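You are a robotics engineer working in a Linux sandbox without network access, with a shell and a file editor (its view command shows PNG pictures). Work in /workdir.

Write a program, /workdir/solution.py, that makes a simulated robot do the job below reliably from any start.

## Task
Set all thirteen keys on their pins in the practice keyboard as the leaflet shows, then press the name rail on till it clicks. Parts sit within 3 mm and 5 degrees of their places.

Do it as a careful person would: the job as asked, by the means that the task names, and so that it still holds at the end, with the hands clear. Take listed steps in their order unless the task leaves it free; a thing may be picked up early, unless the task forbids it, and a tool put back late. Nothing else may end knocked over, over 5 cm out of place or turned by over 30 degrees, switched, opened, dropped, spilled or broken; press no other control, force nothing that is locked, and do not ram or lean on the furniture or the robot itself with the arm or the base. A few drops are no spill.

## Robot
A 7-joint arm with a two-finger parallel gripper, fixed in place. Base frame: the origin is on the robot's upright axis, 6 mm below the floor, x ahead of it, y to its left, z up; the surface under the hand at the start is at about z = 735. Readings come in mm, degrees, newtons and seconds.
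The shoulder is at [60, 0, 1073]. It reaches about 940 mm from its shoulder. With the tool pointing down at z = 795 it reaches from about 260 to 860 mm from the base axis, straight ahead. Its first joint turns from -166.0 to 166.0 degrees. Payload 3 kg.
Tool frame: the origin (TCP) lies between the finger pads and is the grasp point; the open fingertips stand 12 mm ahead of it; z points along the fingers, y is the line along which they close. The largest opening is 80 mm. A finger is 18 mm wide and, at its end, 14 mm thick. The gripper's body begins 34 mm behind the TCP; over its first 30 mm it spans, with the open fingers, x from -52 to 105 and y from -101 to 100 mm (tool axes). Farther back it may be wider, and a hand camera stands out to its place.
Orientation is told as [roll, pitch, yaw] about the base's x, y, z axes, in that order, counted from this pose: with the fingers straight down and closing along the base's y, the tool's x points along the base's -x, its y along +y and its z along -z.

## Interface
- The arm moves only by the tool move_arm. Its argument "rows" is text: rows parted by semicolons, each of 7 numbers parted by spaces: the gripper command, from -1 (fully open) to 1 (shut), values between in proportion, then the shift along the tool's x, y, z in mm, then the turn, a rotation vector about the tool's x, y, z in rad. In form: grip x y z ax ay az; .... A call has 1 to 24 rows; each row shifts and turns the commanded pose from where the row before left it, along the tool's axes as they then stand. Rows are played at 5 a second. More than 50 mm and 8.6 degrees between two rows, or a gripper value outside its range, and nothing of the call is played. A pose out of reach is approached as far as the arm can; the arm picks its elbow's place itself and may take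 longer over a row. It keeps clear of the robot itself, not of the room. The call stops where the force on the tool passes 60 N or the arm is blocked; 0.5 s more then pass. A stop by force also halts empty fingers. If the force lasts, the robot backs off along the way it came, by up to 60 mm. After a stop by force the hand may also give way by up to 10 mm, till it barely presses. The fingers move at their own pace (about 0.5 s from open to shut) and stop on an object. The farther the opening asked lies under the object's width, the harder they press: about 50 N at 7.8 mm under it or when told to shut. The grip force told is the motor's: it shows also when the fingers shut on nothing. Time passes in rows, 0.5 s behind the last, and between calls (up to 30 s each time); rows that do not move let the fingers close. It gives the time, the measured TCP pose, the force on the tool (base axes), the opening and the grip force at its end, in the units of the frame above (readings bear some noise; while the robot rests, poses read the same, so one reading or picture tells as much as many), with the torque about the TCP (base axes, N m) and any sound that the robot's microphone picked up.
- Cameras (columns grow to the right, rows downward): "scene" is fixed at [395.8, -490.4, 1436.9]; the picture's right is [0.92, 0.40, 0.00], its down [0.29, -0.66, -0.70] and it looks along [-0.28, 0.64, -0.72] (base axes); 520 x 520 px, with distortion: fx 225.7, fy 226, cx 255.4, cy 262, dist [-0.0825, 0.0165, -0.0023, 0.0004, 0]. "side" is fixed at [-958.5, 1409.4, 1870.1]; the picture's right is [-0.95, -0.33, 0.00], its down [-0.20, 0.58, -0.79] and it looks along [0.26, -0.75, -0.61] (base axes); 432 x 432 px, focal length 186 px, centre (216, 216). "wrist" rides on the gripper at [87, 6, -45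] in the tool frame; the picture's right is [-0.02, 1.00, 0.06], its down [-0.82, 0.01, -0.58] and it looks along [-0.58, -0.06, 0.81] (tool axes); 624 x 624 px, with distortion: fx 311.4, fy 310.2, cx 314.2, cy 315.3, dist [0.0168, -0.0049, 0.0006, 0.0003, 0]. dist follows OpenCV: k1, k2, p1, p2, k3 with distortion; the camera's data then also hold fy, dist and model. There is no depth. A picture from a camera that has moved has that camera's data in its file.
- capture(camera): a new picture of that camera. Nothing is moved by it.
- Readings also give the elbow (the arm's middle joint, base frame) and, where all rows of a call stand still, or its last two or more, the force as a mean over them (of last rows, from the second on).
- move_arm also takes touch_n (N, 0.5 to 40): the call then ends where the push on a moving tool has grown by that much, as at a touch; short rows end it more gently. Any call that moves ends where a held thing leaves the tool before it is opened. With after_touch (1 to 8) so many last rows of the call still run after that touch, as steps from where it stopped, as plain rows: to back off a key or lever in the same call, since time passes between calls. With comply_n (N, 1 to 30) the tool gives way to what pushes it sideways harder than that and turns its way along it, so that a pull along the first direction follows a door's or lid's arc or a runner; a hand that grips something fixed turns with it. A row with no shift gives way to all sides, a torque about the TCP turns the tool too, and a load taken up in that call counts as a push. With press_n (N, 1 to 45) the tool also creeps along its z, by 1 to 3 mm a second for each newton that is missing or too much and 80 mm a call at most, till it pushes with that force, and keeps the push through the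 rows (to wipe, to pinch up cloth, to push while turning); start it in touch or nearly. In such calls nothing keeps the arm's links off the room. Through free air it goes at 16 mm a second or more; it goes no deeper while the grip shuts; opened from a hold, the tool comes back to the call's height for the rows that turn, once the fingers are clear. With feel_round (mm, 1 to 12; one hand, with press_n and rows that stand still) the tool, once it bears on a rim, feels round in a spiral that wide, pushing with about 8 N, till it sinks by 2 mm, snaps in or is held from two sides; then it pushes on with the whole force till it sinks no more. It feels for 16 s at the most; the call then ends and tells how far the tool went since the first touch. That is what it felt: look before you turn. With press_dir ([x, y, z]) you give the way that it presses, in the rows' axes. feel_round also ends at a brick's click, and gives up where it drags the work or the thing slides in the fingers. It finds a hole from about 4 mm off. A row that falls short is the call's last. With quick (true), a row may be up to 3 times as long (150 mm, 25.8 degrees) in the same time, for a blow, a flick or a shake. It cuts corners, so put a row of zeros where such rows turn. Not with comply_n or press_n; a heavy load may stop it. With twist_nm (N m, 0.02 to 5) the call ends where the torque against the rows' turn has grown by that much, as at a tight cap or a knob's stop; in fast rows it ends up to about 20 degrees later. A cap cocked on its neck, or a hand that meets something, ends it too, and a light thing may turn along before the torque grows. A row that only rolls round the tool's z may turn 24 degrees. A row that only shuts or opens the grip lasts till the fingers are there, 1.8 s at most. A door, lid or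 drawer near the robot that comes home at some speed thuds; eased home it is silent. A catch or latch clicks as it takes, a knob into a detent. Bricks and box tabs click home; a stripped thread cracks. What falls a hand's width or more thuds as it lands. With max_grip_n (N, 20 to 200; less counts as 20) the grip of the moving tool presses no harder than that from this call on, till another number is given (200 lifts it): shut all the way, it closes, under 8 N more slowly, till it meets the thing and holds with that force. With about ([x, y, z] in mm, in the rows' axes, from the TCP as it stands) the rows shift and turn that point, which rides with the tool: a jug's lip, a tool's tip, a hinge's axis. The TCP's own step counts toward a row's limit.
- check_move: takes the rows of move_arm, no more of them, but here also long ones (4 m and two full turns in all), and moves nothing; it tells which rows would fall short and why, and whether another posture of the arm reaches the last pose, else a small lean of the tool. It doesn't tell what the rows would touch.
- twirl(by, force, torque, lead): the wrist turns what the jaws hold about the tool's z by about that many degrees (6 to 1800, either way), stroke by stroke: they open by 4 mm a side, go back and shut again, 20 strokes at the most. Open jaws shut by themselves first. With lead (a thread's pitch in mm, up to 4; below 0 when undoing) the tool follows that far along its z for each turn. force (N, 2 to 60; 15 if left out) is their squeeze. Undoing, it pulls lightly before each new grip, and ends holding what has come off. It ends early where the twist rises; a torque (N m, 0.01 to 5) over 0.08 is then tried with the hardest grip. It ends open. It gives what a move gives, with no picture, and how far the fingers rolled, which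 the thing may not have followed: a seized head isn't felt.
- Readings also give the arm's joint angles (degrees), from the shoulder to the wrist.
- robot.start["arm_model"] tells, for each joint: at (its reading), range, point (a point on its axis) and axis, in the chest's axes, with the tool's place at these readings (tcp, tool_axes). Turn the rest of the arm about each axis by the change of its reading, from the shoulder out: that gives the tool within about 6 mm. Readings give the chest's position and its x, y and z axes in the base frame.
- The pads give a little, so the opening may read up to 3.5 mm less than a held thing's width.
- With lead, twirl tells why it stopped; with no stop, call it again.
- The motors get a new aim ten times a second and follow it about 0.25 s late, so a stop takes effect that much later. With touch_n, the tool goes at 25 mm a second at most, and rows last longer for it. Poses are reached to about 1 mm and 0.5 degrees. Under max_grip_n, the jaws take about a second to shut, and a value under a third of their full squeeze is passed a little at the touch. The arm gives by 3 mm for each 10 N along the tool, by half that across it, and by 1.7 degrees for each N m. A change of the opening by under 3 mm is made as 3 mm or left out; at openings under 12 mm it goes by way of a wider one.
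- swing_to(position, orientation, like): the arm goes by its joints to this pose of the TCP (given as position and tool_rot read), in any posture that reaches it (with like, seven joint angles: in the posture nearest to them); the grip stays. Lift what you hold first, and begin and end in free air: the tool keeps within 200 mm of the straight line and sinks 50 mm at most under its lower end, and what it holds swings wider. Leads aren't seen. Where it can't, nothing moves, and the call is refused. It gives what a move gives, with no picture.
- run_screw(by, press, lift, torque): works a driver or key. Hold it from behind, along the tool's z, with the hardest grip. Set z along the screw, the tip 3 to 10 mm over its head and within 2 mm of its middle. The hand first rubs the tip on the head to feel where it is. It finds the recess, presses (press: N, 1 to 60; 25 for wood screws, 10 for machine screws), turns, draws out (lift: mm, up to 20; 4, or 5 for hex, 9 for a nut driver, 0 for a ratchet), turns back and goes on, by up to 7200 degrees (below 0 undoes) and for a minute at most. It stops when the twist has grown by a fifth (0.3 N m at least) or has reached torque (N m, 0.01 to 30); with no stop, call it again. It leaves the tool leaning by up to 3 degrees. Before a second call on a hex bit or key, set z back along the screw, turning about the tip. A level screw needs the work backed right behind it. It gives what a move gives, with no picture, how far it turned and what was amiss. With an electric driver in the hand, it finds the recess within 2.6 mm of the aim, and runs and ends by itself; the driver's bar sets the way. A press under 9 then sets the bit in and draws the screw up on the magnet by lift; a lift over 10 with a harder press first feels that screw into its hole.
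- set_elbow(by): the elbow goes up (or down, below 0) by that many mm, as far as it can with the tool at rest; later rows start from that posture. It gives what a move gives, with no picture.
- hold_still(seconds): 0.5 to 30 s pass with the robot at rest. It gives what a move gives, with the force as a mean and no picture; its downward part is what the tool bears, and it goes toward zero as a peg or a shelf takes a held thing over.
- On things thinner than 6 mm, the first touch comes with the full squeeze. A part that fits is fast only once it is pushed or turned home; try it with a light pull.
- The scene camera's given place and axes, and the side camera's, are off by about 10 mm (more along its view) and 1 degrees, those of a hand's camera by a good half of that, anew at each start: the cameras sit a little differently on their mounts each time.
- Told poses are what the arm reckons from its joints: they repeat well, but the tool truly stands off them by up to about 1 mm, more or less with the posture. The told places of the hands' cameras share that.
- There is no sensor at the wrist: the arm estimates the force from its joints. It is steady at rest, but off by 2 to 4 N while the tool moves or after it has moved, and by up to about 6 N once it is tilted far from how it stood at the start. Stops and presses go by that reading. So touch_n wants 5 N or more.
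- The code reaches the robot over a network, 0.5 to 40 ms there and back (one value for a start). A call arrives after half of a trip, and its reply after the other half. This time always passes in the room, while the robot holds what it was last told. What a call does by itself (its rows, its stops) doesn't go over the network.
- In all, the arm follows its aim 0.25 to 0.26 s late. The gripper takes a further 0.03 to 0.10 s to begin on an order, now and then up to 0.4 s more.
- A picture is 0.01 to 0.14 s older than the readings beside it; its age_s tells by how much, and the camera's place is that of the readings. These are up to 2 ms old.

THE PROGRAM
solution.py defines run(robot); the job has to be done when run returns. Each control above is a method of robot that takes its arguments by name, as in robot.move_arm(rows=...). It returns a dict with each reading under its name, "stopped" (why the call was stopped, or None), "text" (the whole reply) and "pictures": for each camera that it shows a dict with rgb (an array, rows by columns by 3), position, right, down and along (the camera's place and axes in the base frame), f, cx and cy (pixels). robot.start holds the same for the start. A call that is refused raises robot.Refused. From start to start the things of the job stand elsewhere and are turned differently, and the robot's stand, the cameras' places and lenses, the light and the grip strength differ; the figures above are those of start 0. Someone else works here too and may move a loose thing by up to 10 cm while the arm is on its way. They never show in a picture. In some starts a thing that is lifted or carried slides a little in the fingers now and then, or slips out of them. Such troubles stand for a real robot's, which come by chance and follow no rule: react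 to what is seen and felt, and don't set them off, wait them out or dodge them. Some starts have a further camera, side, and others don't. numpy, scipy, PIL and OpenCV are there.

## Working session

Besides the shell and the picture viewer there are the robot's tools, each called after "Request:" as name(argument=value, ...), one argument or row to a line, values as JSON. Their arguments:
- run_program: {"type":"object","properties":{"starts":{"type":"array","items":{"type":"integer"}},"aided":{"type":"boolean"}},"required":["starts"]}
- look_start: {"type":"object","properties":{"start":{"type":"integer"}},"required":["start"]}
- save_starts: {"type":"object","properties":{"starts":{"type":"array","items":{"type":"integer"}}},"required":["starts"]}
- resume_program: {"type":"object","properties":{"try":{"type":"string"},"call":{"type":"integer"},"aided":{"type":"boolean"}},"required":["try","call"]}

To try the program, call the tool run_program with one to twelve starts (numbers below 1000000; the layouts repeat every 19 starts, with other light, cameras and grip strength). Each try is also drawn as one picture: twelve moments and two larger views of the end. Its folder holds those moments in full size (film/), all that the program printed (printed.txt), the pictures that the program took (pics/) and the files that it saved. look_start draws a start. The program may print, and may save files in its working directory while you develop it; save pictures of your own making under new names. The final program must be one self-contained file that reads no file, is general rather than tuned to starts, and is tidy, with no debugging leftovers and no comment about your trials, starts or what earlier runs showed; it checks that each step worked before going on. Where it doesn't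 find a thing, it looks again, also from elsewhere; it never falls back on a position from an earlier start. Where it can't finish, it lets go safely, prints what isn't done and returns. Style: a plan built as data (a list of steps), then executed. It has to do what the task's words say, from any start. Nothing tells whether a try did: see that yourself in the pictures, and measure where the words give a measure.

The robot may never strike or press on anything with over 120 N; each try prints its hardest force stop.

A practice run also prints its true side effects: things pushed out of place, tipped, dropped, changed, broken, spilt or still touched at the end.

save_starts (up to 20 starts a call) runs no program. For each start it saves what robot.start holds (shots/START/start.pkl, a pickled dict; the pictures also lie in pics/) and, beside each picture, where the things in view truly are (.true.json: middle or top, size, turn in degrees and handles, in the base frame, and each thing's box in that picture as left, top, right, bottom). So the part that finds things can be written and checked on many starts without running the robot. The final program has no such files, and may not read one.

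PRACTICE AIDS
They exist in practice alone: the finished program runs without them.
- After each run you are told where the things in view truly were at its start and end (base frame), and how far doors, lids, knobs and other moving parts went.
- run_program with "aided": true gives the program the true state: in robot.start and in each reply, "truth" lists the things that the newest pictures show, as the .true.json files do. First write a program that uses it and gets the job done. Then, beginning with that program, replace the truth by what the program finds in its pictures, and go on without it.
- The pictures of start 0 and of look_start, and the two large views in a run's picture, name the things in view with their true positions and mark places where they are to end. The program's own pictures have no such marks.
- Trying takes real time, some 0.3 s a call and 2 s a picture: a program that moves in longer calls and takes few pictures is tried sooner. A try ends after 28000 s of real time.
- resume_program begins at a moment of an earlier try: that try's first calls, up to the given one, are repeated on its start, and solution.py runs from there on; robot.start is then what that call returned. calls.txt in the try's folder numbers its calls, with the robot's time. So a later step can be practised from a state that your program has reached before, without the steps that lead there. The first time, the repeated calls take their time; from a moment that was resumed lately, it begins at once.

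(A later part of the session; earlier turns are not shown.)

Request:
run_program(
  starts=[46,48,49,50,52,53,54,56],
  aided=true,
)

```text
start 46: the program ran to its end; ended at 952 s after 593 calls; force stops 0; side effects: none; picture: runs/022_start46/film.png
truly, at the start (base frame, mm): key frame middle [397.0, 537.0, 761.0], turned -42.0 degrees; red dot key middle [573.0, 336.0, 739.0], turned -48.0 degrees; orange dot key middle [204.0, 743.0, 739.0], turned -48.0 degrees; yellow dot key middle [503.0, 393.0, 739.0], turned 131.0 degrees; green dot key middle [302.0, 634.0, 739.0], turned -46.0 degrees; teal dot key middle [664.0, 236.0, 739.0], turned -48.0 degrees; blue dot key middle [606.0, 300.0, 739.0], turned -48.0 degrees; purple dot key middle [145.0, 809.0, 739.0], turned -48.0 degrees; wide red dot key middle [235.0, 709.0, 739.0], turned -48.0 degrees; sharp key middle [267.0, 657.0, 745.0], turned 128.0 degrees; sharp key middle [532.0, 361.0, 745.0], turned 129.0 degrees; sharp key middle [175.0, 777.0, 745.0], turned -48.0 degrees; sharp key middle [635.0, 269.0, 745.0], turned -48.0 degrees; sharp key middle [177.0, 491.0, 745.0], turned -153.0 degrees; name rail middle [537.0, 147.0, 739.0], turned -38.0 degrees
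truly, at the end (base frame, mm): key frame middle [398.0, 537.0, 761.0], turned -42.0 degrees; red dot key middle [343.0, 592.0, 767.0], turned -42.0 degrees; orange dot key middle [359.0, 577.0, 767.0], turned -42.0 degrees; yellow dot key middle [376.0, 562.0, 767.0], turned -42.0 degrees; green dot key middle [393.0, 548.0, 767.0], turned -42.0 degrees; teal dot key middle [409.0, 533.0, 767.0], turned -42.0 degrees; blue dot key middle [424.0, 518.0, 767.0], turned -42.0 degrees; purple dot key middle [441.0, 504.0, 767.0], turned -42.0 degrees; wide red dot key middle [457.0, 489.0, 767.0], turned -42.0 degrees; sharp key middle [414.0, 560.0, 773.0], turned -42.0 degrees; sharp key middle [366.0, 604.0, 773.0], turned -42.0 degrees; sharp key middle [432.0, 543.0, 773.0], turned -42.0 degrees; sharp key middle [385.0, 586.0, 773.0], turned -42.0 degrees; sharp key middle [451.0, 527.0, 773.0], turned -42.0 degrees; name rail middle [425.0, 568.0, 794.0], turned 138.0 degrees; keyboard project board middle [380.0, 500.0, 724.0], turned -48.0 degrees

start 48: the program ran to its end; ended at 964 s after 603 calls; force stops 0; side effects: none; picture: runs/022_start48/film.png
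truly, at the start (base frame, mm): key frame middle [517.0, 322.0, 776.0], turned -70.0 degrees; red dot key middle [587.0, 60.0, 752.0], turned -77.0 degrees; orange dot key middle [460.0, 615.0, 752.0], turned -77.0 degrees; yellow dot key middle [550.0, 145.0, 752.0], turned 96.0 degrees; green dot key middle [493.0, 490.0, 752.0], turned 98.0 degrees; teal dot key middle [618.0, -77.0, 752.0], turned -77.0 degrees; blue dot key middle [598.0, 11.0, 752.0], turned -77.0 degrees; purple dot key middle [440.0, 705.0, 752.0], turned -77.0 degrees; wide red dot key middle [471.0, 568.0, 752.0], turned -77.0 degrees; sharp key middle [482.0, 523.0, 758.0], turned 103.0 degrees; sharp key middle [569.0, 116.0, 758.0], turned 95.0 degrees; sharp key middle [451.0, 661.0, 758.0], turned -77.0 degrees; sharp key middle [609.0, -32.0, 758.0], turned -77.0 degrees; sharp key middle [345.0, 289.0, 758.0], turned 18.0 degrees; name rail middle [443.0, -47.0, 752.0], turned 88.0 degrees
truly, at the end (base frame, mm): key frame middle [517.0, 322.0, 776.0], turned -70.0 degrees; red dot key middle [494.0, 401.0, 782.0], turned -70.0 degrees; orange dot key middle [501.0, 378.0, 782.0], turned -71.0 degrees; yellow dot key middle [508.0, 357.0, 782.0], turned -70.0 degrees; green dot key middle [516.0, 335.0, 782.0], turned -70.0 degrees; teal dot key middle [524.0, 313.0, 782.0], turned -70.0 degrees; blue dot key middle [532.0, 291.0, 782.0], turned -70.0 degrees; purple dot key middle [539.0, 269.0, 782.0], turned -70.0 degrees; wide red dot key middle [548.0, 247.0, 782.0], turned -71.0 degrees; sharp key middle [561.0, 285.0, 788.0], turned -70.0 degrees; sharp key middle [530.0, 374.0, 788.0], turned -70.0 degrees; sharp key middle [520.0, 400.0, 788.0], turned -70.0 degrees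; sharp key middle [543.0, 336.0, 788.0], turned -70.0 degrees; sharp key middle [553.0, 311.0, 788.0], turned -70.0 degrees; name rail middle [558.0, 337.0, 811.0], turned 110.0 degrees; keyboard project board middle [496.0, 307.0, 737.0], turned -77.0 degrees

start 49: the program ran to its end; ended at 826 s after 522 calls; force stops 0; side effects: none; picture: runs/022_start49/film.png
truly, at the start (base frame, mm): key frame middle [368.0, 406.0, 773.0], turned -63.0 degrees; red dot key middle [486.0, 192.0, 750.0], turned -60.0 degrees; orange dot key middle [260.0, 554.0, 750.0], turned -55.0 degrees; yellow dot key middle [419.0, 260.0, 750.0], turned 114.0 degrees; green dot key middle [194.0, 692.0, 750.0], turned 120.0 degrees; teal dot key middle [557.0, 69.0, 750.0], turned -60.0 degrees; blue dot key middle [511.0, 148.0, 750.0], turned -60.0 degrees; purple dot key middle [149.0, 770.0, 750.0], turned -60.0 degrees; wide red dot key middle [220.0, 648.0, 750.0], turned -60.0 degrees; sharp key middle [244.0, 608.0, 756.0], turned -60.0 degrees; sharp key middle [449.0, 241.0, 756.0], turned 110.0 degrees; sharp key middle [173.0, 731.0, 756.0], turned -60.0 degrees; sharp key middle [535.0, 110.0, 756.0], turned -60.0 degrees; sharp key middle [195.0, 308.0, 756.0], turned 25.0 degrees; name rail middle [346.0, 91.0, 750.0], turned -47.0 degrees; keyboard project board middle [323.0, 402.0, 736.0], turned -60.0 degrees
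truly, at the end (base frame, mm): key frame middle [368.0, 406.0, 773.0], turned -63.0 degrees; red dot key middle [337.0, 477.0, 778.0], turned -63.0 degrees; orange dot key middle [347.0, 457.0, 778.0], turned -63.0 degrees; yellow dot key middle [357.0, 438.0, 778.0], turned -63.0 degrees; green dot key middle [367.0, 418.0, 778.0], turned -63.0 degrees; teal dot key middle [377.0, 398.0, 778.0], turned -63.0 degrees; blue dot key middle [386.0, 378.0, 778.0], turned -63.0 degrees; purple dot key middle [396.0, 359.0, 778.0], turned -63.0 degrees; wide red dot key middle [406.0, 339.0, 778.0], turned -63.0 degrees; sharp key middle [363.0, 479.0, 784.0], turned -64.0 degrees; sharp key middle [375.0, 456.0, 784.0], turned -63.0 degrees; sharp key middle [415.0, 376.0, 784.0], turned -64.0 degrees; sharp key middle [391.0, 421.0, 784.0], turned -64.0 degrees; sharp key middle [403.0, 399.0, 784.0], turned -64.0 degrees; name rail middle [405.0, 424.0, 806.0], turned -63.0 degrees; keyboard project board middle [323.0, 402.0, 736.0], turned -60.0 degrees

start 50: the program ran to its end; ended at 870 s after 541 calls; force stops 0; side effects: none; picture: runs/022_start50/film.png
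truly, at the start (base frame, mm): key frame middle [302.0, 413.0, 779.0], turned -56.0 degrees; red dot key middle [480.0, 219.0, 755.0], turned -52.0 degrees; orange dot key middle [143.0, 651.0, 755.0], turned -52.0 degrees; yellow dot key middle [425.0, 288.0, 755.0], turned 128.0 degrees; green dot key middle [245.0, 550.0, 755.0], turned 120.0 degrees; teal dot key middle [623.0, 2.0, 747.0], turned -28.0 degrees; blue dot key middle [509.0, 181.0, 755.0], turned -52.0 degrees; purple dot key middle [89.0, 720.0, 755.0], turned -52.0 degrees; wide red dot key middle [171.0, 614.0, 755.0], turned -52.0 degrees; sharp key middle [197.0, 564.0, 761.0], turned 119.0 degrees; sharp key middle [462.0, 262.0, 761.0], turned 133.0 degrees; sharp key middle [116.0, 686.0, 761.0], turned -52.0 degrees; sharp key middle [536.0, 148.0, 761.0], turned -52.0 degrees; sharp key middle [188.0, 280.0, 761.0], turned 26.0 degrees; name rail middle [357.0, 112.0, 758.0], turned 125.0 degrees; keyboard project board middle [298.0, 395.0, 740.0], turned -52.0 degrees
truly, at the end (base frame, mm): key frame middle [303.0, 414.0, 779.0], turned -56.0 degrees; red dot key middle [262.0, 482.0, 784.0], turned -56.0 degrees; orange dot key middle [274.0, 463.0, 784.0], turned -56.0 degrees; yellow dot key middle [287.0, 445.0, 784.0], turned -56.0 degrees; green dot key middle [300.0, 425.0, 784.0], turned -56.0 degrees; teal dot key middle [312.0, 406.0, 784.0], turned -56.0 degrees; blue dot key middle [325.0, 388.0, 784.0], turned -56.0 degrees; purple dot key middle [338.0, 369.0, 784.0], turned -56.0 degrees; wide red dot key middle [351.0, 350.0, 784.0], turned -56.0 degrees; sharp key middle [303.0, 466.0, 790.0], turned -56.0 degrees; sharp key middle [339.0, 411.0, 790.0],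 turned -56.0 degrees; sharp key middle [287.0, 488.0, 790.0], turned -56.0 degrees; sharp key middle [325.0, 433.0, 790.0], turned -56.0 degrees; sharp key middle [354.0, 390.0, 790.0], turned -56.0 degrees; name rail middle [338.0, 438.0, 813.0], turned 124.0 degrees; keyboard project board middle [298.0, 395.0, 740.0], turned -52.0 degrees

start 52: the program ran to its end; ended at 906 s after 541 calls; force stops 0; side effects: none; picture: runs/022_start52/film.png
truly, at the start (base frame, mm): key frame middle [669.0, 22.0, 776.0], turned -98.0 degrees; red dot key middle [625.0, -221.0, 753.0], turned -98.0 degrees; orange dot key middle [703.0, 324.0, 753.0], turned -98.0 degrees; yellow dot key middle [671.0, 191.0, 753.0], turned 77.0 degrees; green dot key middle [636.0, -123.0, 753.0], turned -97.0 degrees; teal dot key middle [579.0, -436.0, 745.0], turned -90.0 degrees; blue dot key middle [618.0, -269.0, 753.0], turned -98.0 degrees; purple dot key middle [471.0, -206.0, 753.0], turned 8.0 degrees; wide red dot key middle [697.0, 278.0, 753.0], turned -98.0 degrees; sharp key middle [695.0, 222.0, 759.0], turned 80.0 degrees; sharp key middle [648.0, -173.0, 759.0], turned -93.0 degrees; sharp key middle [711.0, 368.0, 759.0], turned -98.0 degrees; sharp key middle [613.0, -311.0, 759.0], turned -98.0 degrees; sharp key middle [493.0, 68.0, 759.0], turned -11.0 degrees; name rail middle [557.0, 340.0, 756.0], turned 80.0 degrees; keyboard project board middle [628.0, 33.0, 738.0], turned -98.0 degrees
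truly, at the end (base frame, mm): key frame middle [670.0, 22.0, 776.0], turned -98.0 degrees; red dot key middle [685.0, 99.0, 782.0], turned -98.0 degrees; orange dot key middle [682.0, 77.0, 782.0], turned -98.0 degrees; yellow dot key middle [679.0, 55.0, 782.0], turned -98.0 degrees; green dot key middle [676.0, 32.0, 782.0], turned -98.0 degrees; teal dot key middle [672.0, 10.0, 782.0], turned -98.0 degrees; blue dot key middle [670.0, -13.0, 782.0], turned -98.0 degrees; purple dot key middle [666.0, -35.0, 782.0], turned -98.0 degrees; wide red dot key middle [663.0, -57.0, 782.0], turned -98.0 degrees; sharp key middle [705.0, 60.0, 788.0], turned -98.0 degrees; sharp key middle [708.0, 87.0, 788.0], turned -98.0 degrees; sharp key middle [699.0, 21.0, 788.0], turned -98.0 degrees; sharp key middle [692.0, -31.0, 788.0], turned -98.0 degrees; sharp key middle [695.0, -5.0, 788.0], turned -98.0 degrees; name rail middle [712.0, 16.0, 810.0], turned -98.0 degrees; keyboard project board middle [628.0, 33.0, 738.0], turned -98.0 degrees

start 53: the program ran to its end; ended at 1018 s after 640 calls; force stops 0; side effects: none; picture: runs/022_start53/film.png
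truly, at the start (base frame, mm): key frame middle [499.0, 300.0, 783.0], turned -72.0 degrees; red dot key middle [573.0, 57.0, 759.0], turned -76.0 degrees; orange dot key middle [436.0, 587.0, 759.0], turned -76.0 degrees; yellow dot key middle [423.0, -4.0, 759.0], turned 12.0 degrees; green dot key middle [489.0, 451.0, 759.0], turned -77.0 degrees; teal dot key middle [659.0, -142.0, 750.0], turned -82.0 degrees; blue dot key middle [585.0, 10.0, 759.0], turned -76.0 degrees; purple dot key middle [414.0, 673.0, 759.0], turned -76.0 degrees; wide red dot key middle [448.0, 542.0, 759.0], turned -76.0 degrees; sharp key middle [459.0, 486.0, 765.0], turned 99.0 degrees; sharp key middle [550.0, 109.0, 765.0], turned -76.0 degrees; sharp key middle [426.0, 631.0, 765.0], turned -76.0 degrees; sharp key middle [597.0, -31.0, 765.0], turned -76.0 degrees; sharp key middle [292.0, 319.0, 765.0], turned 14.0 degrees; name rail middle [555.0, 157.0, 762.0], turned -163.0 degrees
truly, at the end (base frame, mm): key frame middle [499.0, 300.0, 783.0], turned -72.0 degrees; red dot key middle [478.0, 380.0, 788.0], turned -72.0 degrees; orange dot key middle [485.0, 357.0, 788.0], turned -72.0 degrees; yellow dot key middle [492.0, 335.0, 788.0], turned -72.0 degrees; green dot key middle [500.0, 313.0, 788.0], turned -71.0 degrees; teal dot key middle [507.0, 291.0, 788.0], turned -72.0 degrees; blue dot key middle [515.0, 269.0, 788.0], turned -71.0 degrees; purple dot key middle [522.0, 246.0, 788.0], turned -72.0 degrees; wide red dot key middle [530.0, 224.0, 788.0], turned -72.0 degrees; sharp key middle [543.0, 262.0, 794.0], turned -71.0 degrees; sharp key middle [535.0, 288.0, 794.0], turned -72.0 degrees; sharp key middle [513.0, 352.0, 794.0], turned -72.0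 degrees; sharp key middle [505.0, 379.0, 794.0], turned -72.0 degrees; sharp key middle [527.0, 313.0, 794.0], turned -72.0 degrees; name rail middle [541.0, 314.0, 817.0], turned -72.0 degrees; keyboard project board middle [477.0, 291.0, 744.0], turned -76.0 degrees

start 54: the program ran to its end; ended at 871 s after 544 calls; force stops 0; side effects: none; picture: runs/022_start54/film.png
truly, at the start (base frame, mm): key frame middle [311.0, 515.0, 780.0], turned -53.0 degrees; red dot key middle [479.0, 307.0, 756.0], turned -52.0 degrees; orange dot key middle [136.0, 752.0, 756.0], turned -52.0 degrees; yellow dot key middle [438.0, 384.0, 756.0], turned 125.0 degrees; green dot key middle [227.0, 657.0, 756.0], turned 119.0 degrees; teal dot key middle [563.0, 197.0, 756.0], turned -52.0 degrees; blue dot key middle [509.0, 267.0, 756.0], turned -52.0 degrees; purple dot key middle [81.0, 824.0, 756.0], turned -52.0 degrees; wide red dot key middle [165.0, 714.0, 756.0], turned -52.0 degrees; sharp key middle [194.0, 679.0, 762.0], turned 128.0 degrees; sharp key middle [450.0, 359.0, 762.0], turned 121.0 degrees; sharp key middle [109.0, 789.0, 762.0], turned -52.0 degrees; sharp key middle [537.0, 233.0, 762.0], turned -52.0 degrees; sharp key middle [192.0, 384.0, 762.0], turned 32.0 degrees; name rail middle [326.0, 186.0, 756.0], turned -44.0 degrees; keyboard project board middle [296.0, 490.0, 741.0], turned -52.0 degrees
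truly, at the end (base frame, mm): key frame middle [311.0, 516.0, 780.0], turned -53.0 degrees; red dot key middle [267.0, 583.0, 786.0], turned -53.0 degrees; orange dot key middle [280.0, 564.0, 786.0], turned -53.0 degrees; yellow dot key middle [294.0, 546.0, 786.0], turned -53.0 degrees; green dot key middle [307.0, 527.0, 786.0], turned -53.0 degrees; teal dot key middle [322.0, 509.0, 786.0], turned -53.0 degrees; blue dot key middle [336.0, 491.0, 786.0], turned -53.0 degrees; purple dot key middle [350.0, 472.0, 786.0], turned -53.0 degrees; wide red dot key middle [364.0, 454.0, 786.0], turned -53.0 degrees; sharp key middle [292.0, 590.0, 792.0], turned -53.0 degrees; sharp key middle [365.0, 494.0, 792.0], turned -53.0 degrees; sharp key middle [308.0, 568.0, 792.0], turned -53.0 degrees; sharp key middle [348.0, 515.0, 792.0], turned -53.0 degrees; sharp key middle [333.0, 536.0, 792.0], turned -53.0 degrees; name rail middle [346.0, 542.0, 815.0], turned 127.0 degrees; keyboard project board middle [296.0, 490.0, 741.0], turned -52.0 degrees

start 56: the program ran to its end; ended at 935 s after 576 calls; force stops 0; side effects: none; picture: runs/022_start56/film.png
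truly, at the start (base frame, mm): key frame middle [345.0, 424.0, 778.0], turned -48.0 degrees; red dot key middle [511.0, 239.0, 754.0], turned -49.0 degrees; orange dot key middle [545.0, 200.0, 754.0], turned 131.0 degrees; yellow dot key middle [62.0, 774.0, 754.0], turned 133.0 degrees; green dot key middle [601.0, 86.0, 754.0], turned -54.0 degrees; teal dot key middle [210.0, 562.0, 754.0], turned -54.0 degrees; blue dot key middle [113.0, 676.0, 754.0], turned 132.0 degrees; purple dot key middle [451.0, 309.0, 754.0], turned 132.0 degrees; wide red dot key middle [161.0, 646.0, 754.0], turned -49.0 degrees; sharp key middle [198.0, 606.0, 760.0], turned -53.0 degrees; sharp key middle [468.0, 279.0, 760.0], turned 134.0 degrees; sharp key middle [98.0, 720.0, 760.0], turned -49.0 degrees; sharp key middle [576.0, 166.0, 760.0], turned -49.0 degrees; sharp key middle [189.0, 327.0, 760.0], turned 34.0 degrees; name rail middle [354.0, 152.0, 754.0], turned 140.0 degrees; keyboard project board middle [311.0, 421.0, 739.0], turned -49.0 degrees
truly, at the end (base frame, mm): key frame middle [345.0, 425.0, 778.0], turned -48.0 degrees; red dot key middle [296.0, 488.0, 784.0], turned -48.0 degrees; orange dot key middle [311.0, 470.0, 784.0], turned -48.0 degrees; yellow dot key middle [326.0, 453.0, 784.0], turned -48.0 degrees; green dot key middle [341.0, 436.0, 784.0], turned -48.0 degrees; teal dot key middle [356.0, 419.0, 784.0], turned -48.0 degrees; blue dot key middle [372.0, 402.0, 784.0], turned -48.0 degrees; purple dot key middle [387.0, 385.0, 784.0], turned -48.0 degrees; wide red dot key middle [402.0, 368.0, 784.0], turned -48.0 degrees; sharp key middle [366.0, 447.0, 789.0], turned -48.0 degrees; sharp key middle [339.0, 477.0, 789.0],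 turned -48.0 degrees; sharp key middle [321.0, 497.0, 789.0], turned -48.0 degrees; sharp key middle [383.0, 428.0, 789.0], turned -48.0 degrees; sharp key middle [400.0, 408.0, 789.0], turned -48.0 degrees; name rail middle [377.0, 453.0, 812.0], turned 132.0 degrees; keyboard project board middle [311.0, 421.0, 739.0], turned -49.0 degrees
```

```bash
cd /workdir && ls runs | tail -20 && python3 dev/log2.py runs/022_* 2>&1 | cut -c1-220 | head -150
```

```text
020_start41
020_start42
020_start47
020_start55
021_start28
021_start31
021_start43
021_start44
021_start45
021_start51
021_start69
021_start84
022_start46
022_start48
022_start49
022_start50
022_start52
022_start53
022_start54
022_start56
== runs/022_start46
F@159/43 drag F | rail@486/132 stand rail | rail@520/139 lay rail | rail@553/146 press, END real 1751
== runs/022_start48
G@186/50 !G is no longer where it was | G#@390/106 !the held thing left the tool | rail@492/131 stand rail | rail@528/138 lay rail | rail@564/145 press, END real 1728
== runs/022_start49
rail@414/115 stand rail | rail@445/122 lay rail | rail@480/129 press, END real 1540
== runs/022_start50
F@160/43 drag F | rail@498/128 press, END real 1545
== runs/022_start52
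E@119/35 lay E | F@179/49 drag F | rail@494/138 press, END real 1698
== runs/022_start53
A#@384/107 glance_at_held?, !sharp is not to be made out in the fingers, !the held thing left the tool | A#@421/116 lay sharp | A#@454/123 stand sharp | A#@486/130 lay sharp | rail@559/148 drag rail | rail@603/158 press,
== runs/022_start54
rail@432/116 stand rail | rail@465/123 lay rail | rail@499/130 press, END real 1626
== runs/022_start56
E@121/35 !E is no longer where it was | rail@466/127 stand rail | rail@499/134 lay rail | rail@532/141 press, END real 1742
```

```bash
cd /workdir && wc -l src/* && cat dev/build.sh && cat src/a_geo.py src/b_kit.py src/c_view.py
```

```text
  185 src/a_geo.py
   80 src/b_kit.py
   90 src/c_view.py
  103 src/d_fit.py
  307 src/e_find.py
  195 src/g_arm.py
   89 src/h_eye.py
  148 src/i_scene.py
  219 src/j_plan.py
  369 src/k_job.py
 1785 total
#!/bin/bash
# build.sh [extra files]: concatenates the sources into solution.py
cd /workdir; cat src/*.py "$@" > solution.py; python3 -c "import ast;ast.parse(open('solution.py').read())"
"""Assembles the practice keyboard: thirteen keys on their pins, then the name rail.

Every thing is a model made of boxes, which is fitted to the edges in the wrist
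camera's pictures. Lengths are in mm, angles in degrees, poses are 4x4 matrices.
"""
import collections
import functools
import itertools
import re

import cv2
import numpy as np
from scipy.optimize import least_squares, linear_sum_assignment
from scipy.spatial.transform import Rotation

UP = np.array([0.0, 0.0, 1.0])


# ---------------------------------------------------------------- poses

def pose(axes=np.eye(3), place=(0, 0, 0)):
    T = np.eye(4)
    T[:3, :3], T[:3, 3] = axes, place
    return T


def shift(x=0.0, y=0.0, z=0.0):
    return pose(place=(x, y, z))


def turn(x=0.0, y=0.0, z=0.0):
    """The pose turned by this rotation vector."""
    return pose(cv2.Rodrigues(np.radians([x, y, z]))[0])


def twist(v):
    return shift(*v[:3]) @ turn(*v[3:6])


def twist_of(T):
    return np.r_[T[:3, 3], Rotation.from_matrix(T[:3, :3]).as_rotvec(degrees=True)]


def inverse(T):
    return pose(T[:3, :3].T, -T[:3, 3] @ T[:3, :3])


def apply(T, points):
    return np.asarray(points) @ T[:3, :3].T + T[:3, 3]


def unit(v):
    return v / (np.linalg.norm(v, axis=-1, keepdims=True) + 1e-12)


def heading(v):
    return float(np.degrees(np.arctan2(v[1], v[0])))


def wrap(angle):
    return (angle + 180.0) % 360.0 - 180.0


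def angle_between(a, b):
    return float(np.degrees(np.arccos(np.clip(unit(a) @ unit(b), -1, 1))))


def raised(T, height):
    return shift(z=height) @ T


def spaced(low, high, step):
    """The middles of equal pieces, none longer than step, of a span."""
    count = max(1, int(np.ceil((high - low) / step)))
    return low + (np.arange(count) + 0.5) * (high - low) / count


def lattice(*axes):
    return np.stack(np.meshgrid(*axes, indexing="ij"), -1).reshape(-1, len(axes))


# ---------------------------------------------------------------- shapes

class Shape:
    """Painted boxes (paint, x0, x1, y0, y1, z0, z1) with level discs (paint, x, y, z, radius)."""

    def __init__(self, boxes, discs=(), scale=1.0):
        self.paints = [box[0] for box in boxes]
        spans = scale * np.array([box[1:] for box in boxes], float).reshape(-1, 3, 2)
        self.low, self.high = spans.min(2), spans.max(2)
        self.discs = [(paint, scale * np.array(at), scale * r) for paint, *at, r in discs]
        self.corners = np.concatenate([lattice(*span) for span in spans])
        self.least, self.most = self.low.min(0), self.high.max(0)
        self.size = self.most - self.least
        self._edges = {}

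    def paint_at(self, points):
        """A number for the paint of the box round each point, -1 in the air."""
        inside = ((points[:, None] > self.low) & (points[:, None] < self.high)).all(2)
        numbers = np.array([self.paints.index(paint) for paint in self.paints])
        return np.where(inside.any(1), numbers[inside.argmax(1)], -1)

    def edges(self, step):
        """Points along all that shows as an edge: places, directions and the edge's number."""
        if step not in self._edges:
            runs = [run for box, paint in enumerate(self.paints) if paint != "peg"
                    for run in self._box_edges(box, step)]
            for _, middle, radius in self.discs:
                a = spaced(0, 2 * np.pi, min(step / radius / 2, 0.8))
                out = np.c_[np.cos(a), np.sin(a), 0 * a]
                runs.append((middle + radius * out, np.cross(UP, out)))
            places, ways = (np.concatenate(column) for column in zip(*runs))
            numbers = np.repeat(np.arange(len(runs)), [len(run[0]) for run in runs])
            self._edges[step] = places, ways, numbers
        return self._edges[step]

    def _box_edges(self, box, step):
        low, high = self.low[box], self.high[box]
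        for axis, i, j in itertools.product(range(3), (0, 1), (0, 1)):
            way, u, v = np.roll(np.eye(3), -axis, 0)
            along = spaced(low[axis], high[axis], min(step, (high - low)[axis] / 2.9))
            places = np.outer(along, way) + u * (low, high)[i] + v * (low, high)[j]
            around = np.array([self.paint_at(places + 0.05 * (a * u + b * v))
                               for a in (-1, 1) for b in (-1, 1)])
            filled = (around >= 0).sum(0)
            mixed = np.where(around >= 0, around, 99).min(0) != around.max(0)
            on_top = places[:, 2] == high[2]
            shows = (filled % 2 == 1) | ((filled == 2) & mixed & on_top)
            if self.paints[box] == "cap":  # a cap flares towards its foot; the box is its top face
                shows &= on_top
            if (high - low)[axis] > 4 and shows.any():
                yield places[shows], np.tile(way, (shows.sum(), 1))

    def distance(self, points):
        """How far each point is from the shape, below 0 inside it."""
        out = np.maximum(self.low - points[:, None], points[:, None] - self.high)
        return (np.linalg.norm(np.maximum(out, 0), axis=2) + np.minimum(out.max(2), 0)).min(1)

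    def hides(self, eye, points, grown):
        """Which points the shape, grown by so much, hides from the eye."""
        ray = points - eye
        ray = np.where(np.abs(ray) < 1e-6, 1e-6, ray).T[:, None]
        a = (self.low - grown - eye).T[:, :, None] / ray
        b = (self.high + grown - eye).T[:, :, None] / ray
        enters, leaves = np.minimum(a, b).max(0), np.maximum(a, b).min(0)
        return ((enters < leaves) & (enters < 1) & (leaves > 0)).any(0)


class Body:
    """A named shape at a pose."""

    def __init__(self, name, shape, T):
        self.name, self.shape, self.T = name, shape, T

    def at(self, T):
        return Body(self.name, self.shape, T)

    @property
    def place(self):
        return self.T[:3, 3]

    @property
    def corners(self):
        return apply(self.T, self.shape.corners)

    def core(self, count=12):
        """Points strung through the inside of each box."""
        return apply(self.T, np.linspace(self.shape.low + 5, self.shape.high - 5, count).reshape(-1, 3))

    def distance(self, points):
        return self.shape.distance(apply(inverse(self.T), points))

    def hides(self, eye, points, grown=-0.05):
        back = inverse(self.T)
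        return self.shape.hides(apply(back, eye), apply(back, points), grown)


def joined(bodies):
    """One shape for bodies that stand square to each other."""
    boxes, discs = [], []
    for body in bodies:
        spans = np.stack([apply(body.T, body.shape.low), apply(body.T, body.shape.high)], 2)
        boxes += [(paint, *span.ravel()) for paint, span in zip(body.shape.paints, spans)]
        discs += [(paint, *apply(body.T, middle), radius) for paint, middle, radius in body.shape.discs]
    return Shape(boxes, discs)


# ---------------------------------------------------------------- the kit, at a key pitch of 23.5

PITCH = 23.5
NATURALS = ["C", "D", "E", "F", "G", "A", "B", "high C"]
SHARPS = ["C sharp", "D sharp", "F sharp", "G sharp", "A sharp"]
HEAD_X = (np.arange(8) - 3.5) * PITCH
TAIL_X = [-86.82, -58.75, -30.68, -16.89, 10.04, 36.96, 63.89, 82.25]
TAIL_WIDTH = [13.37] * 3 + [12.23] * 4 + [22.5]
SHARP_X = [-72.78, -44.72, -3.43, 23.5, 50.43]
DOT_ROW_Y, DOT_ROW_Z = -128.5, 32.2
DOT_COLOURS = np.array([(215, 45, 60), (235, 150, 45), (235, 215, 50), (65, 175, 80),
                        (60, 200, 195), (45, 105, 210), (150, 75, 205), (215, 45, 60)], float)
BOARD_THICKNESS = 9.0


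def frame_shape(scale):
    boxes = [("case", -115, 115, -138, 138, 0, 12),
             ("case", -115, -95, -138, 138, 12, 55), ("case", 95, 115, -138, 138, 12, 55),
             ("case", -95, 95, -138, -119.3, 12, 32), ("case", -95, 95, 127.3, 138, 12, 55),
             ("felt", -95, 95, -110, -32.2, 12, 23.9), ("floor", -95, 95, -32.2, 105.7, 12, 20.8),
             ("felt", -95, 95, 105.7, 122, 12, 30)]
    for x, y in [(x, -1) for x in TAIL_X] + [(x, 32) for x in SHARP_X]:
        boxes.append(("red", x - 5.05, x + 5.05, y - 5.05, y + 5.05, 20.8, 29.5))
    boxes += [("peg", x - 4, x + 4, 40, 48, 55, 70) for x in (-105, 105)]
    return Shape(boxes, [("dot", x, DOT_ROW_Y, DOT_ROW_Z, 7.03) for x in HEAD_X], scale)


def natural_shape(number, scale):
    middle = TAIL_X[number] - HEAD_X[number]
    left, right = middle - TAIL_WIDTH[number] / 2, middle + TAIL_WIDTH[number] / 2
    boxes = [("ivory", -11.25, 11.25, -120, -70, -11, 11), ("ivory", left, right, -70, 28, -11, 11),
             ("wood", left, right, 28, 120, -11, 11)]
    return Shape(boxes, [("dot", 0, -103.9, 11.2, 8.8), ("lead", middle, 108, 11.2, 3.9)], scale)


def sharp_shape(scale):
    boxes = [("brown", -6, 6, -94, 94, -17, 5), ("cap", -5.25, 5.25, -90, -0.3, 5, 16.9)]
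    return Shape(boxes, [("lead", 0, 82, 5.2, 3.9)], scale)


def part_shapes(scale):
    """All parts have their length along y and their top towards z; the rail's name faces x."""
    shapes = {name: natural_shape(number, scale) for number, name in enumerate(NATURALS)}
    shapes["sharp"] = sharp_shape(scale)
    shapes["rail"] = Shape([("mahogany", -11, 11, -115, 115, -14, 14)], scale=scale)
    return shapes


def seat_of(place, scale):
    """The pose in the frame of the part that belongs at this place."""
    if place in NATURALS:
        return shift(*scale * np.array([HEAD_X[NATURALS.index(place)], 4, 41]))
    if place in SHARPS:
        return shift(*scale * np.array([SHARP_X[SHARPS.index(place)], 30, 47]))
    return shift(0, 43.5 * scale, 69 * scale) @ turn(z=-90)


# ---------------------------------------------------------------- the hand

FINGERTIP = 12.0
POINTING_DOWN = turn(y=180)


@functools.lru_cache(None)
def hand_shape(opening, camera=None):
    """What of the hand blocks the camera's view; given the camera's place, all that can bump."""
    boxes = [("palm", -12, 12, -104, 104, -60, -34)]
    for side in (-1, 1):
        for half, inner, outer, near, far in ((9, 0, 14.5, -5, FINGERTIP), (9.5, 7, 19, -10, -5),
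                                              (10, 10, 23, -15, -10), (11, 11, 27, -34, -15)):
            boxes.append(("finger", -half, half, side * (opening / 2 + inner),
                          side * (opening / 2 + outer), near, far))
    if camera:
        x, y, z = camera
        boxes += [("palm", -25, 25, -104, 104, -50, -32), ("palm", -34, 34, -105, 105, -125, -50),
                  ("camera", 34, x + 24, y - 33, y + 33, -125, max(z + 10, -32)),
                  ("plug", -55, -34, -27, 27, -125, -56), ("wrist", -55, 55, -55, 55, -290, -125)]
    return Shape(boxes)


# ---------------------------------------------------------------- pictures

def read_image(image, pixels):
    """The image's values at pixel places, given in an array of any shape."""
    flat = pixels.reshape(-1, 2).astype(np.float32)
    rows = np.resize(flat, (len(flat) // 256 + 1, 256, 2))
    values = cv2.remap(image, rows, None, cv2.INTER_LINEAR, borderMode=cv2.BORDER_REPLICATE)
    return values.reshape(-1, 3)[:len(flat)].reshape(*pixels.shape[:-1], 3)


class Mount:
    """How a camera truly sits against its told pose."""

    def __init__(self):
        self.error = np.eye(4)


class View:
    """A picture with its camera. covers are the bodies at the hand that block the view."""

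    def __init__(self, picture, mount, tool=None, covers=()):
        axes = np.c_[picture["right"], picture["down"], picture["along"]]
        self.told = pose(Rotation.from_matrix(axes).as_matrix(), picture["position"])
        self.mount, self.tool, self.covers = mount, tool, list(covers)
        self.focal = np.array([picture["f"], picture.get("fy", picture["f"])], float)
        self.centre = np.array([picture["cx"], picture["cy"]], float) - 0.5
        self.lens = np.array(picture.get("dist", np.zeros(5)), float)
        self.image = np.asarray(picture["rgb"], np.float32)

    @property
    def T(self):
        return self.told @ self.mount.error

    @property
    def eye(self):
        return self.T[:3, 3]

    def project(self, points):
        local = apply(inverse(self.T), points)
        depth = np.maximum(local[..., 2], 1e-3)
        x, y = np.clip(local[..., 0] / depth, -2, 2), np.clip(local[..., 1] / depth, -2, 2)
        k1, k2, p1, p2, k3 = self.lens[:5]
        r = np.minimum(x * x + y * y, 4)
        gain = 1 + r * (k1 + r * (k2 + r * k3))
        bent = np.stack([x * gain + 2 * p1 * x * y + p2 * (r + 2 * x * x),
                         y * gain + 2 * p2 * x * y + p1 * (r + 2 * y * y)], -1)
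        return bent * self.focal + self.centre

    def rays(self, pixels):
        bent = (np.reshape(pixels, (-1, 1, 2)) - self.centre) / self.focal
        flat = cv2.undistortPoints(bent, np.eye(3), self.lens)[:, 0]
        return unit(np.c_[flat, np.ones(len(flat))]) @ self.T[:3, :3].T

    def frames(self, pixels, border=4):
        return ((pixels > border) & (pixels < np.array(self.image.shape[1::-1]) - 1 - border)).all(-1)

    def sees(self, points, bodies=()):
        """Which points lie in the picture, hidden neither by the hand nor by these bodies."""
        seen, eye = self.frames(self.project(points)), self.eye
        for body in self.covers:
            seen[seen] = ~body.hides(eye, points[seen], grown=1.5)
        for body in bodies:
            seen[seen] = ~body.hides(eye, points[seen])
        return seen

    def colours(self, points):
        return read_image(self.image, self.project(points))

    def edge_normals(self, places, ways):
        pixels = self.project(places)
        along = unit(self.project(places + 0.5 * ways) - pixels)
        return pixels, along[..., ::-1] * [-1, 1]

    def nearest_edges(self, pixels, normals, reach):
        """For each pixel the way along its normal to a clear edge, and how clear that is (0 to 1)."""
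        steps = np.arange(-np.ceil(reach.max()) - 2, np.ceil(reach.max()) + 2.1, 0.5)
        line = pixels[:, None] + steps[:, None] * normals[:, None]
        side = (normals[:, ::-1] * [-1, 1])[:, None]
        profile = sum(read_image(self.image, line + k * side) for k in (-2, -1, 0, 1, 2)) / 5
        slope = profile[:, 4:] + profile[:, 3:-1] - profile[:, 1:-3] - profile[:, :-4]
        slope, steps = np.linalg.norm(slope, axis=2), steps[3:-3]
        before, peak, after = slope[:, :-2], slope[:, 1:-1], slope[:, 2:]
        contrast = peak / (30 + np.linalg.norm(profile[:, 3:-3], axis=2))
        clear = contrast ** 2 / (contrast ** 2 + 0.2 ** 2) * ((peak >= before) & (peak > after))
        near = np.maximum(1 - (steps / (reach[:, None] + 0.5)) ** 2, 0)
        pick = np.arange(len(pixels)), (clear * contrast ** 0.3 * near ** 2).argmax(1)
        fine = 0.25 * (after - before)[pick] / np.maximum((2 * peak - before - after)[pick], 1e-6)
        return steps[pick[1]] + np.clip(fine, -0.25, 0.25), clear[pick] * (near[pick] > 0)
```

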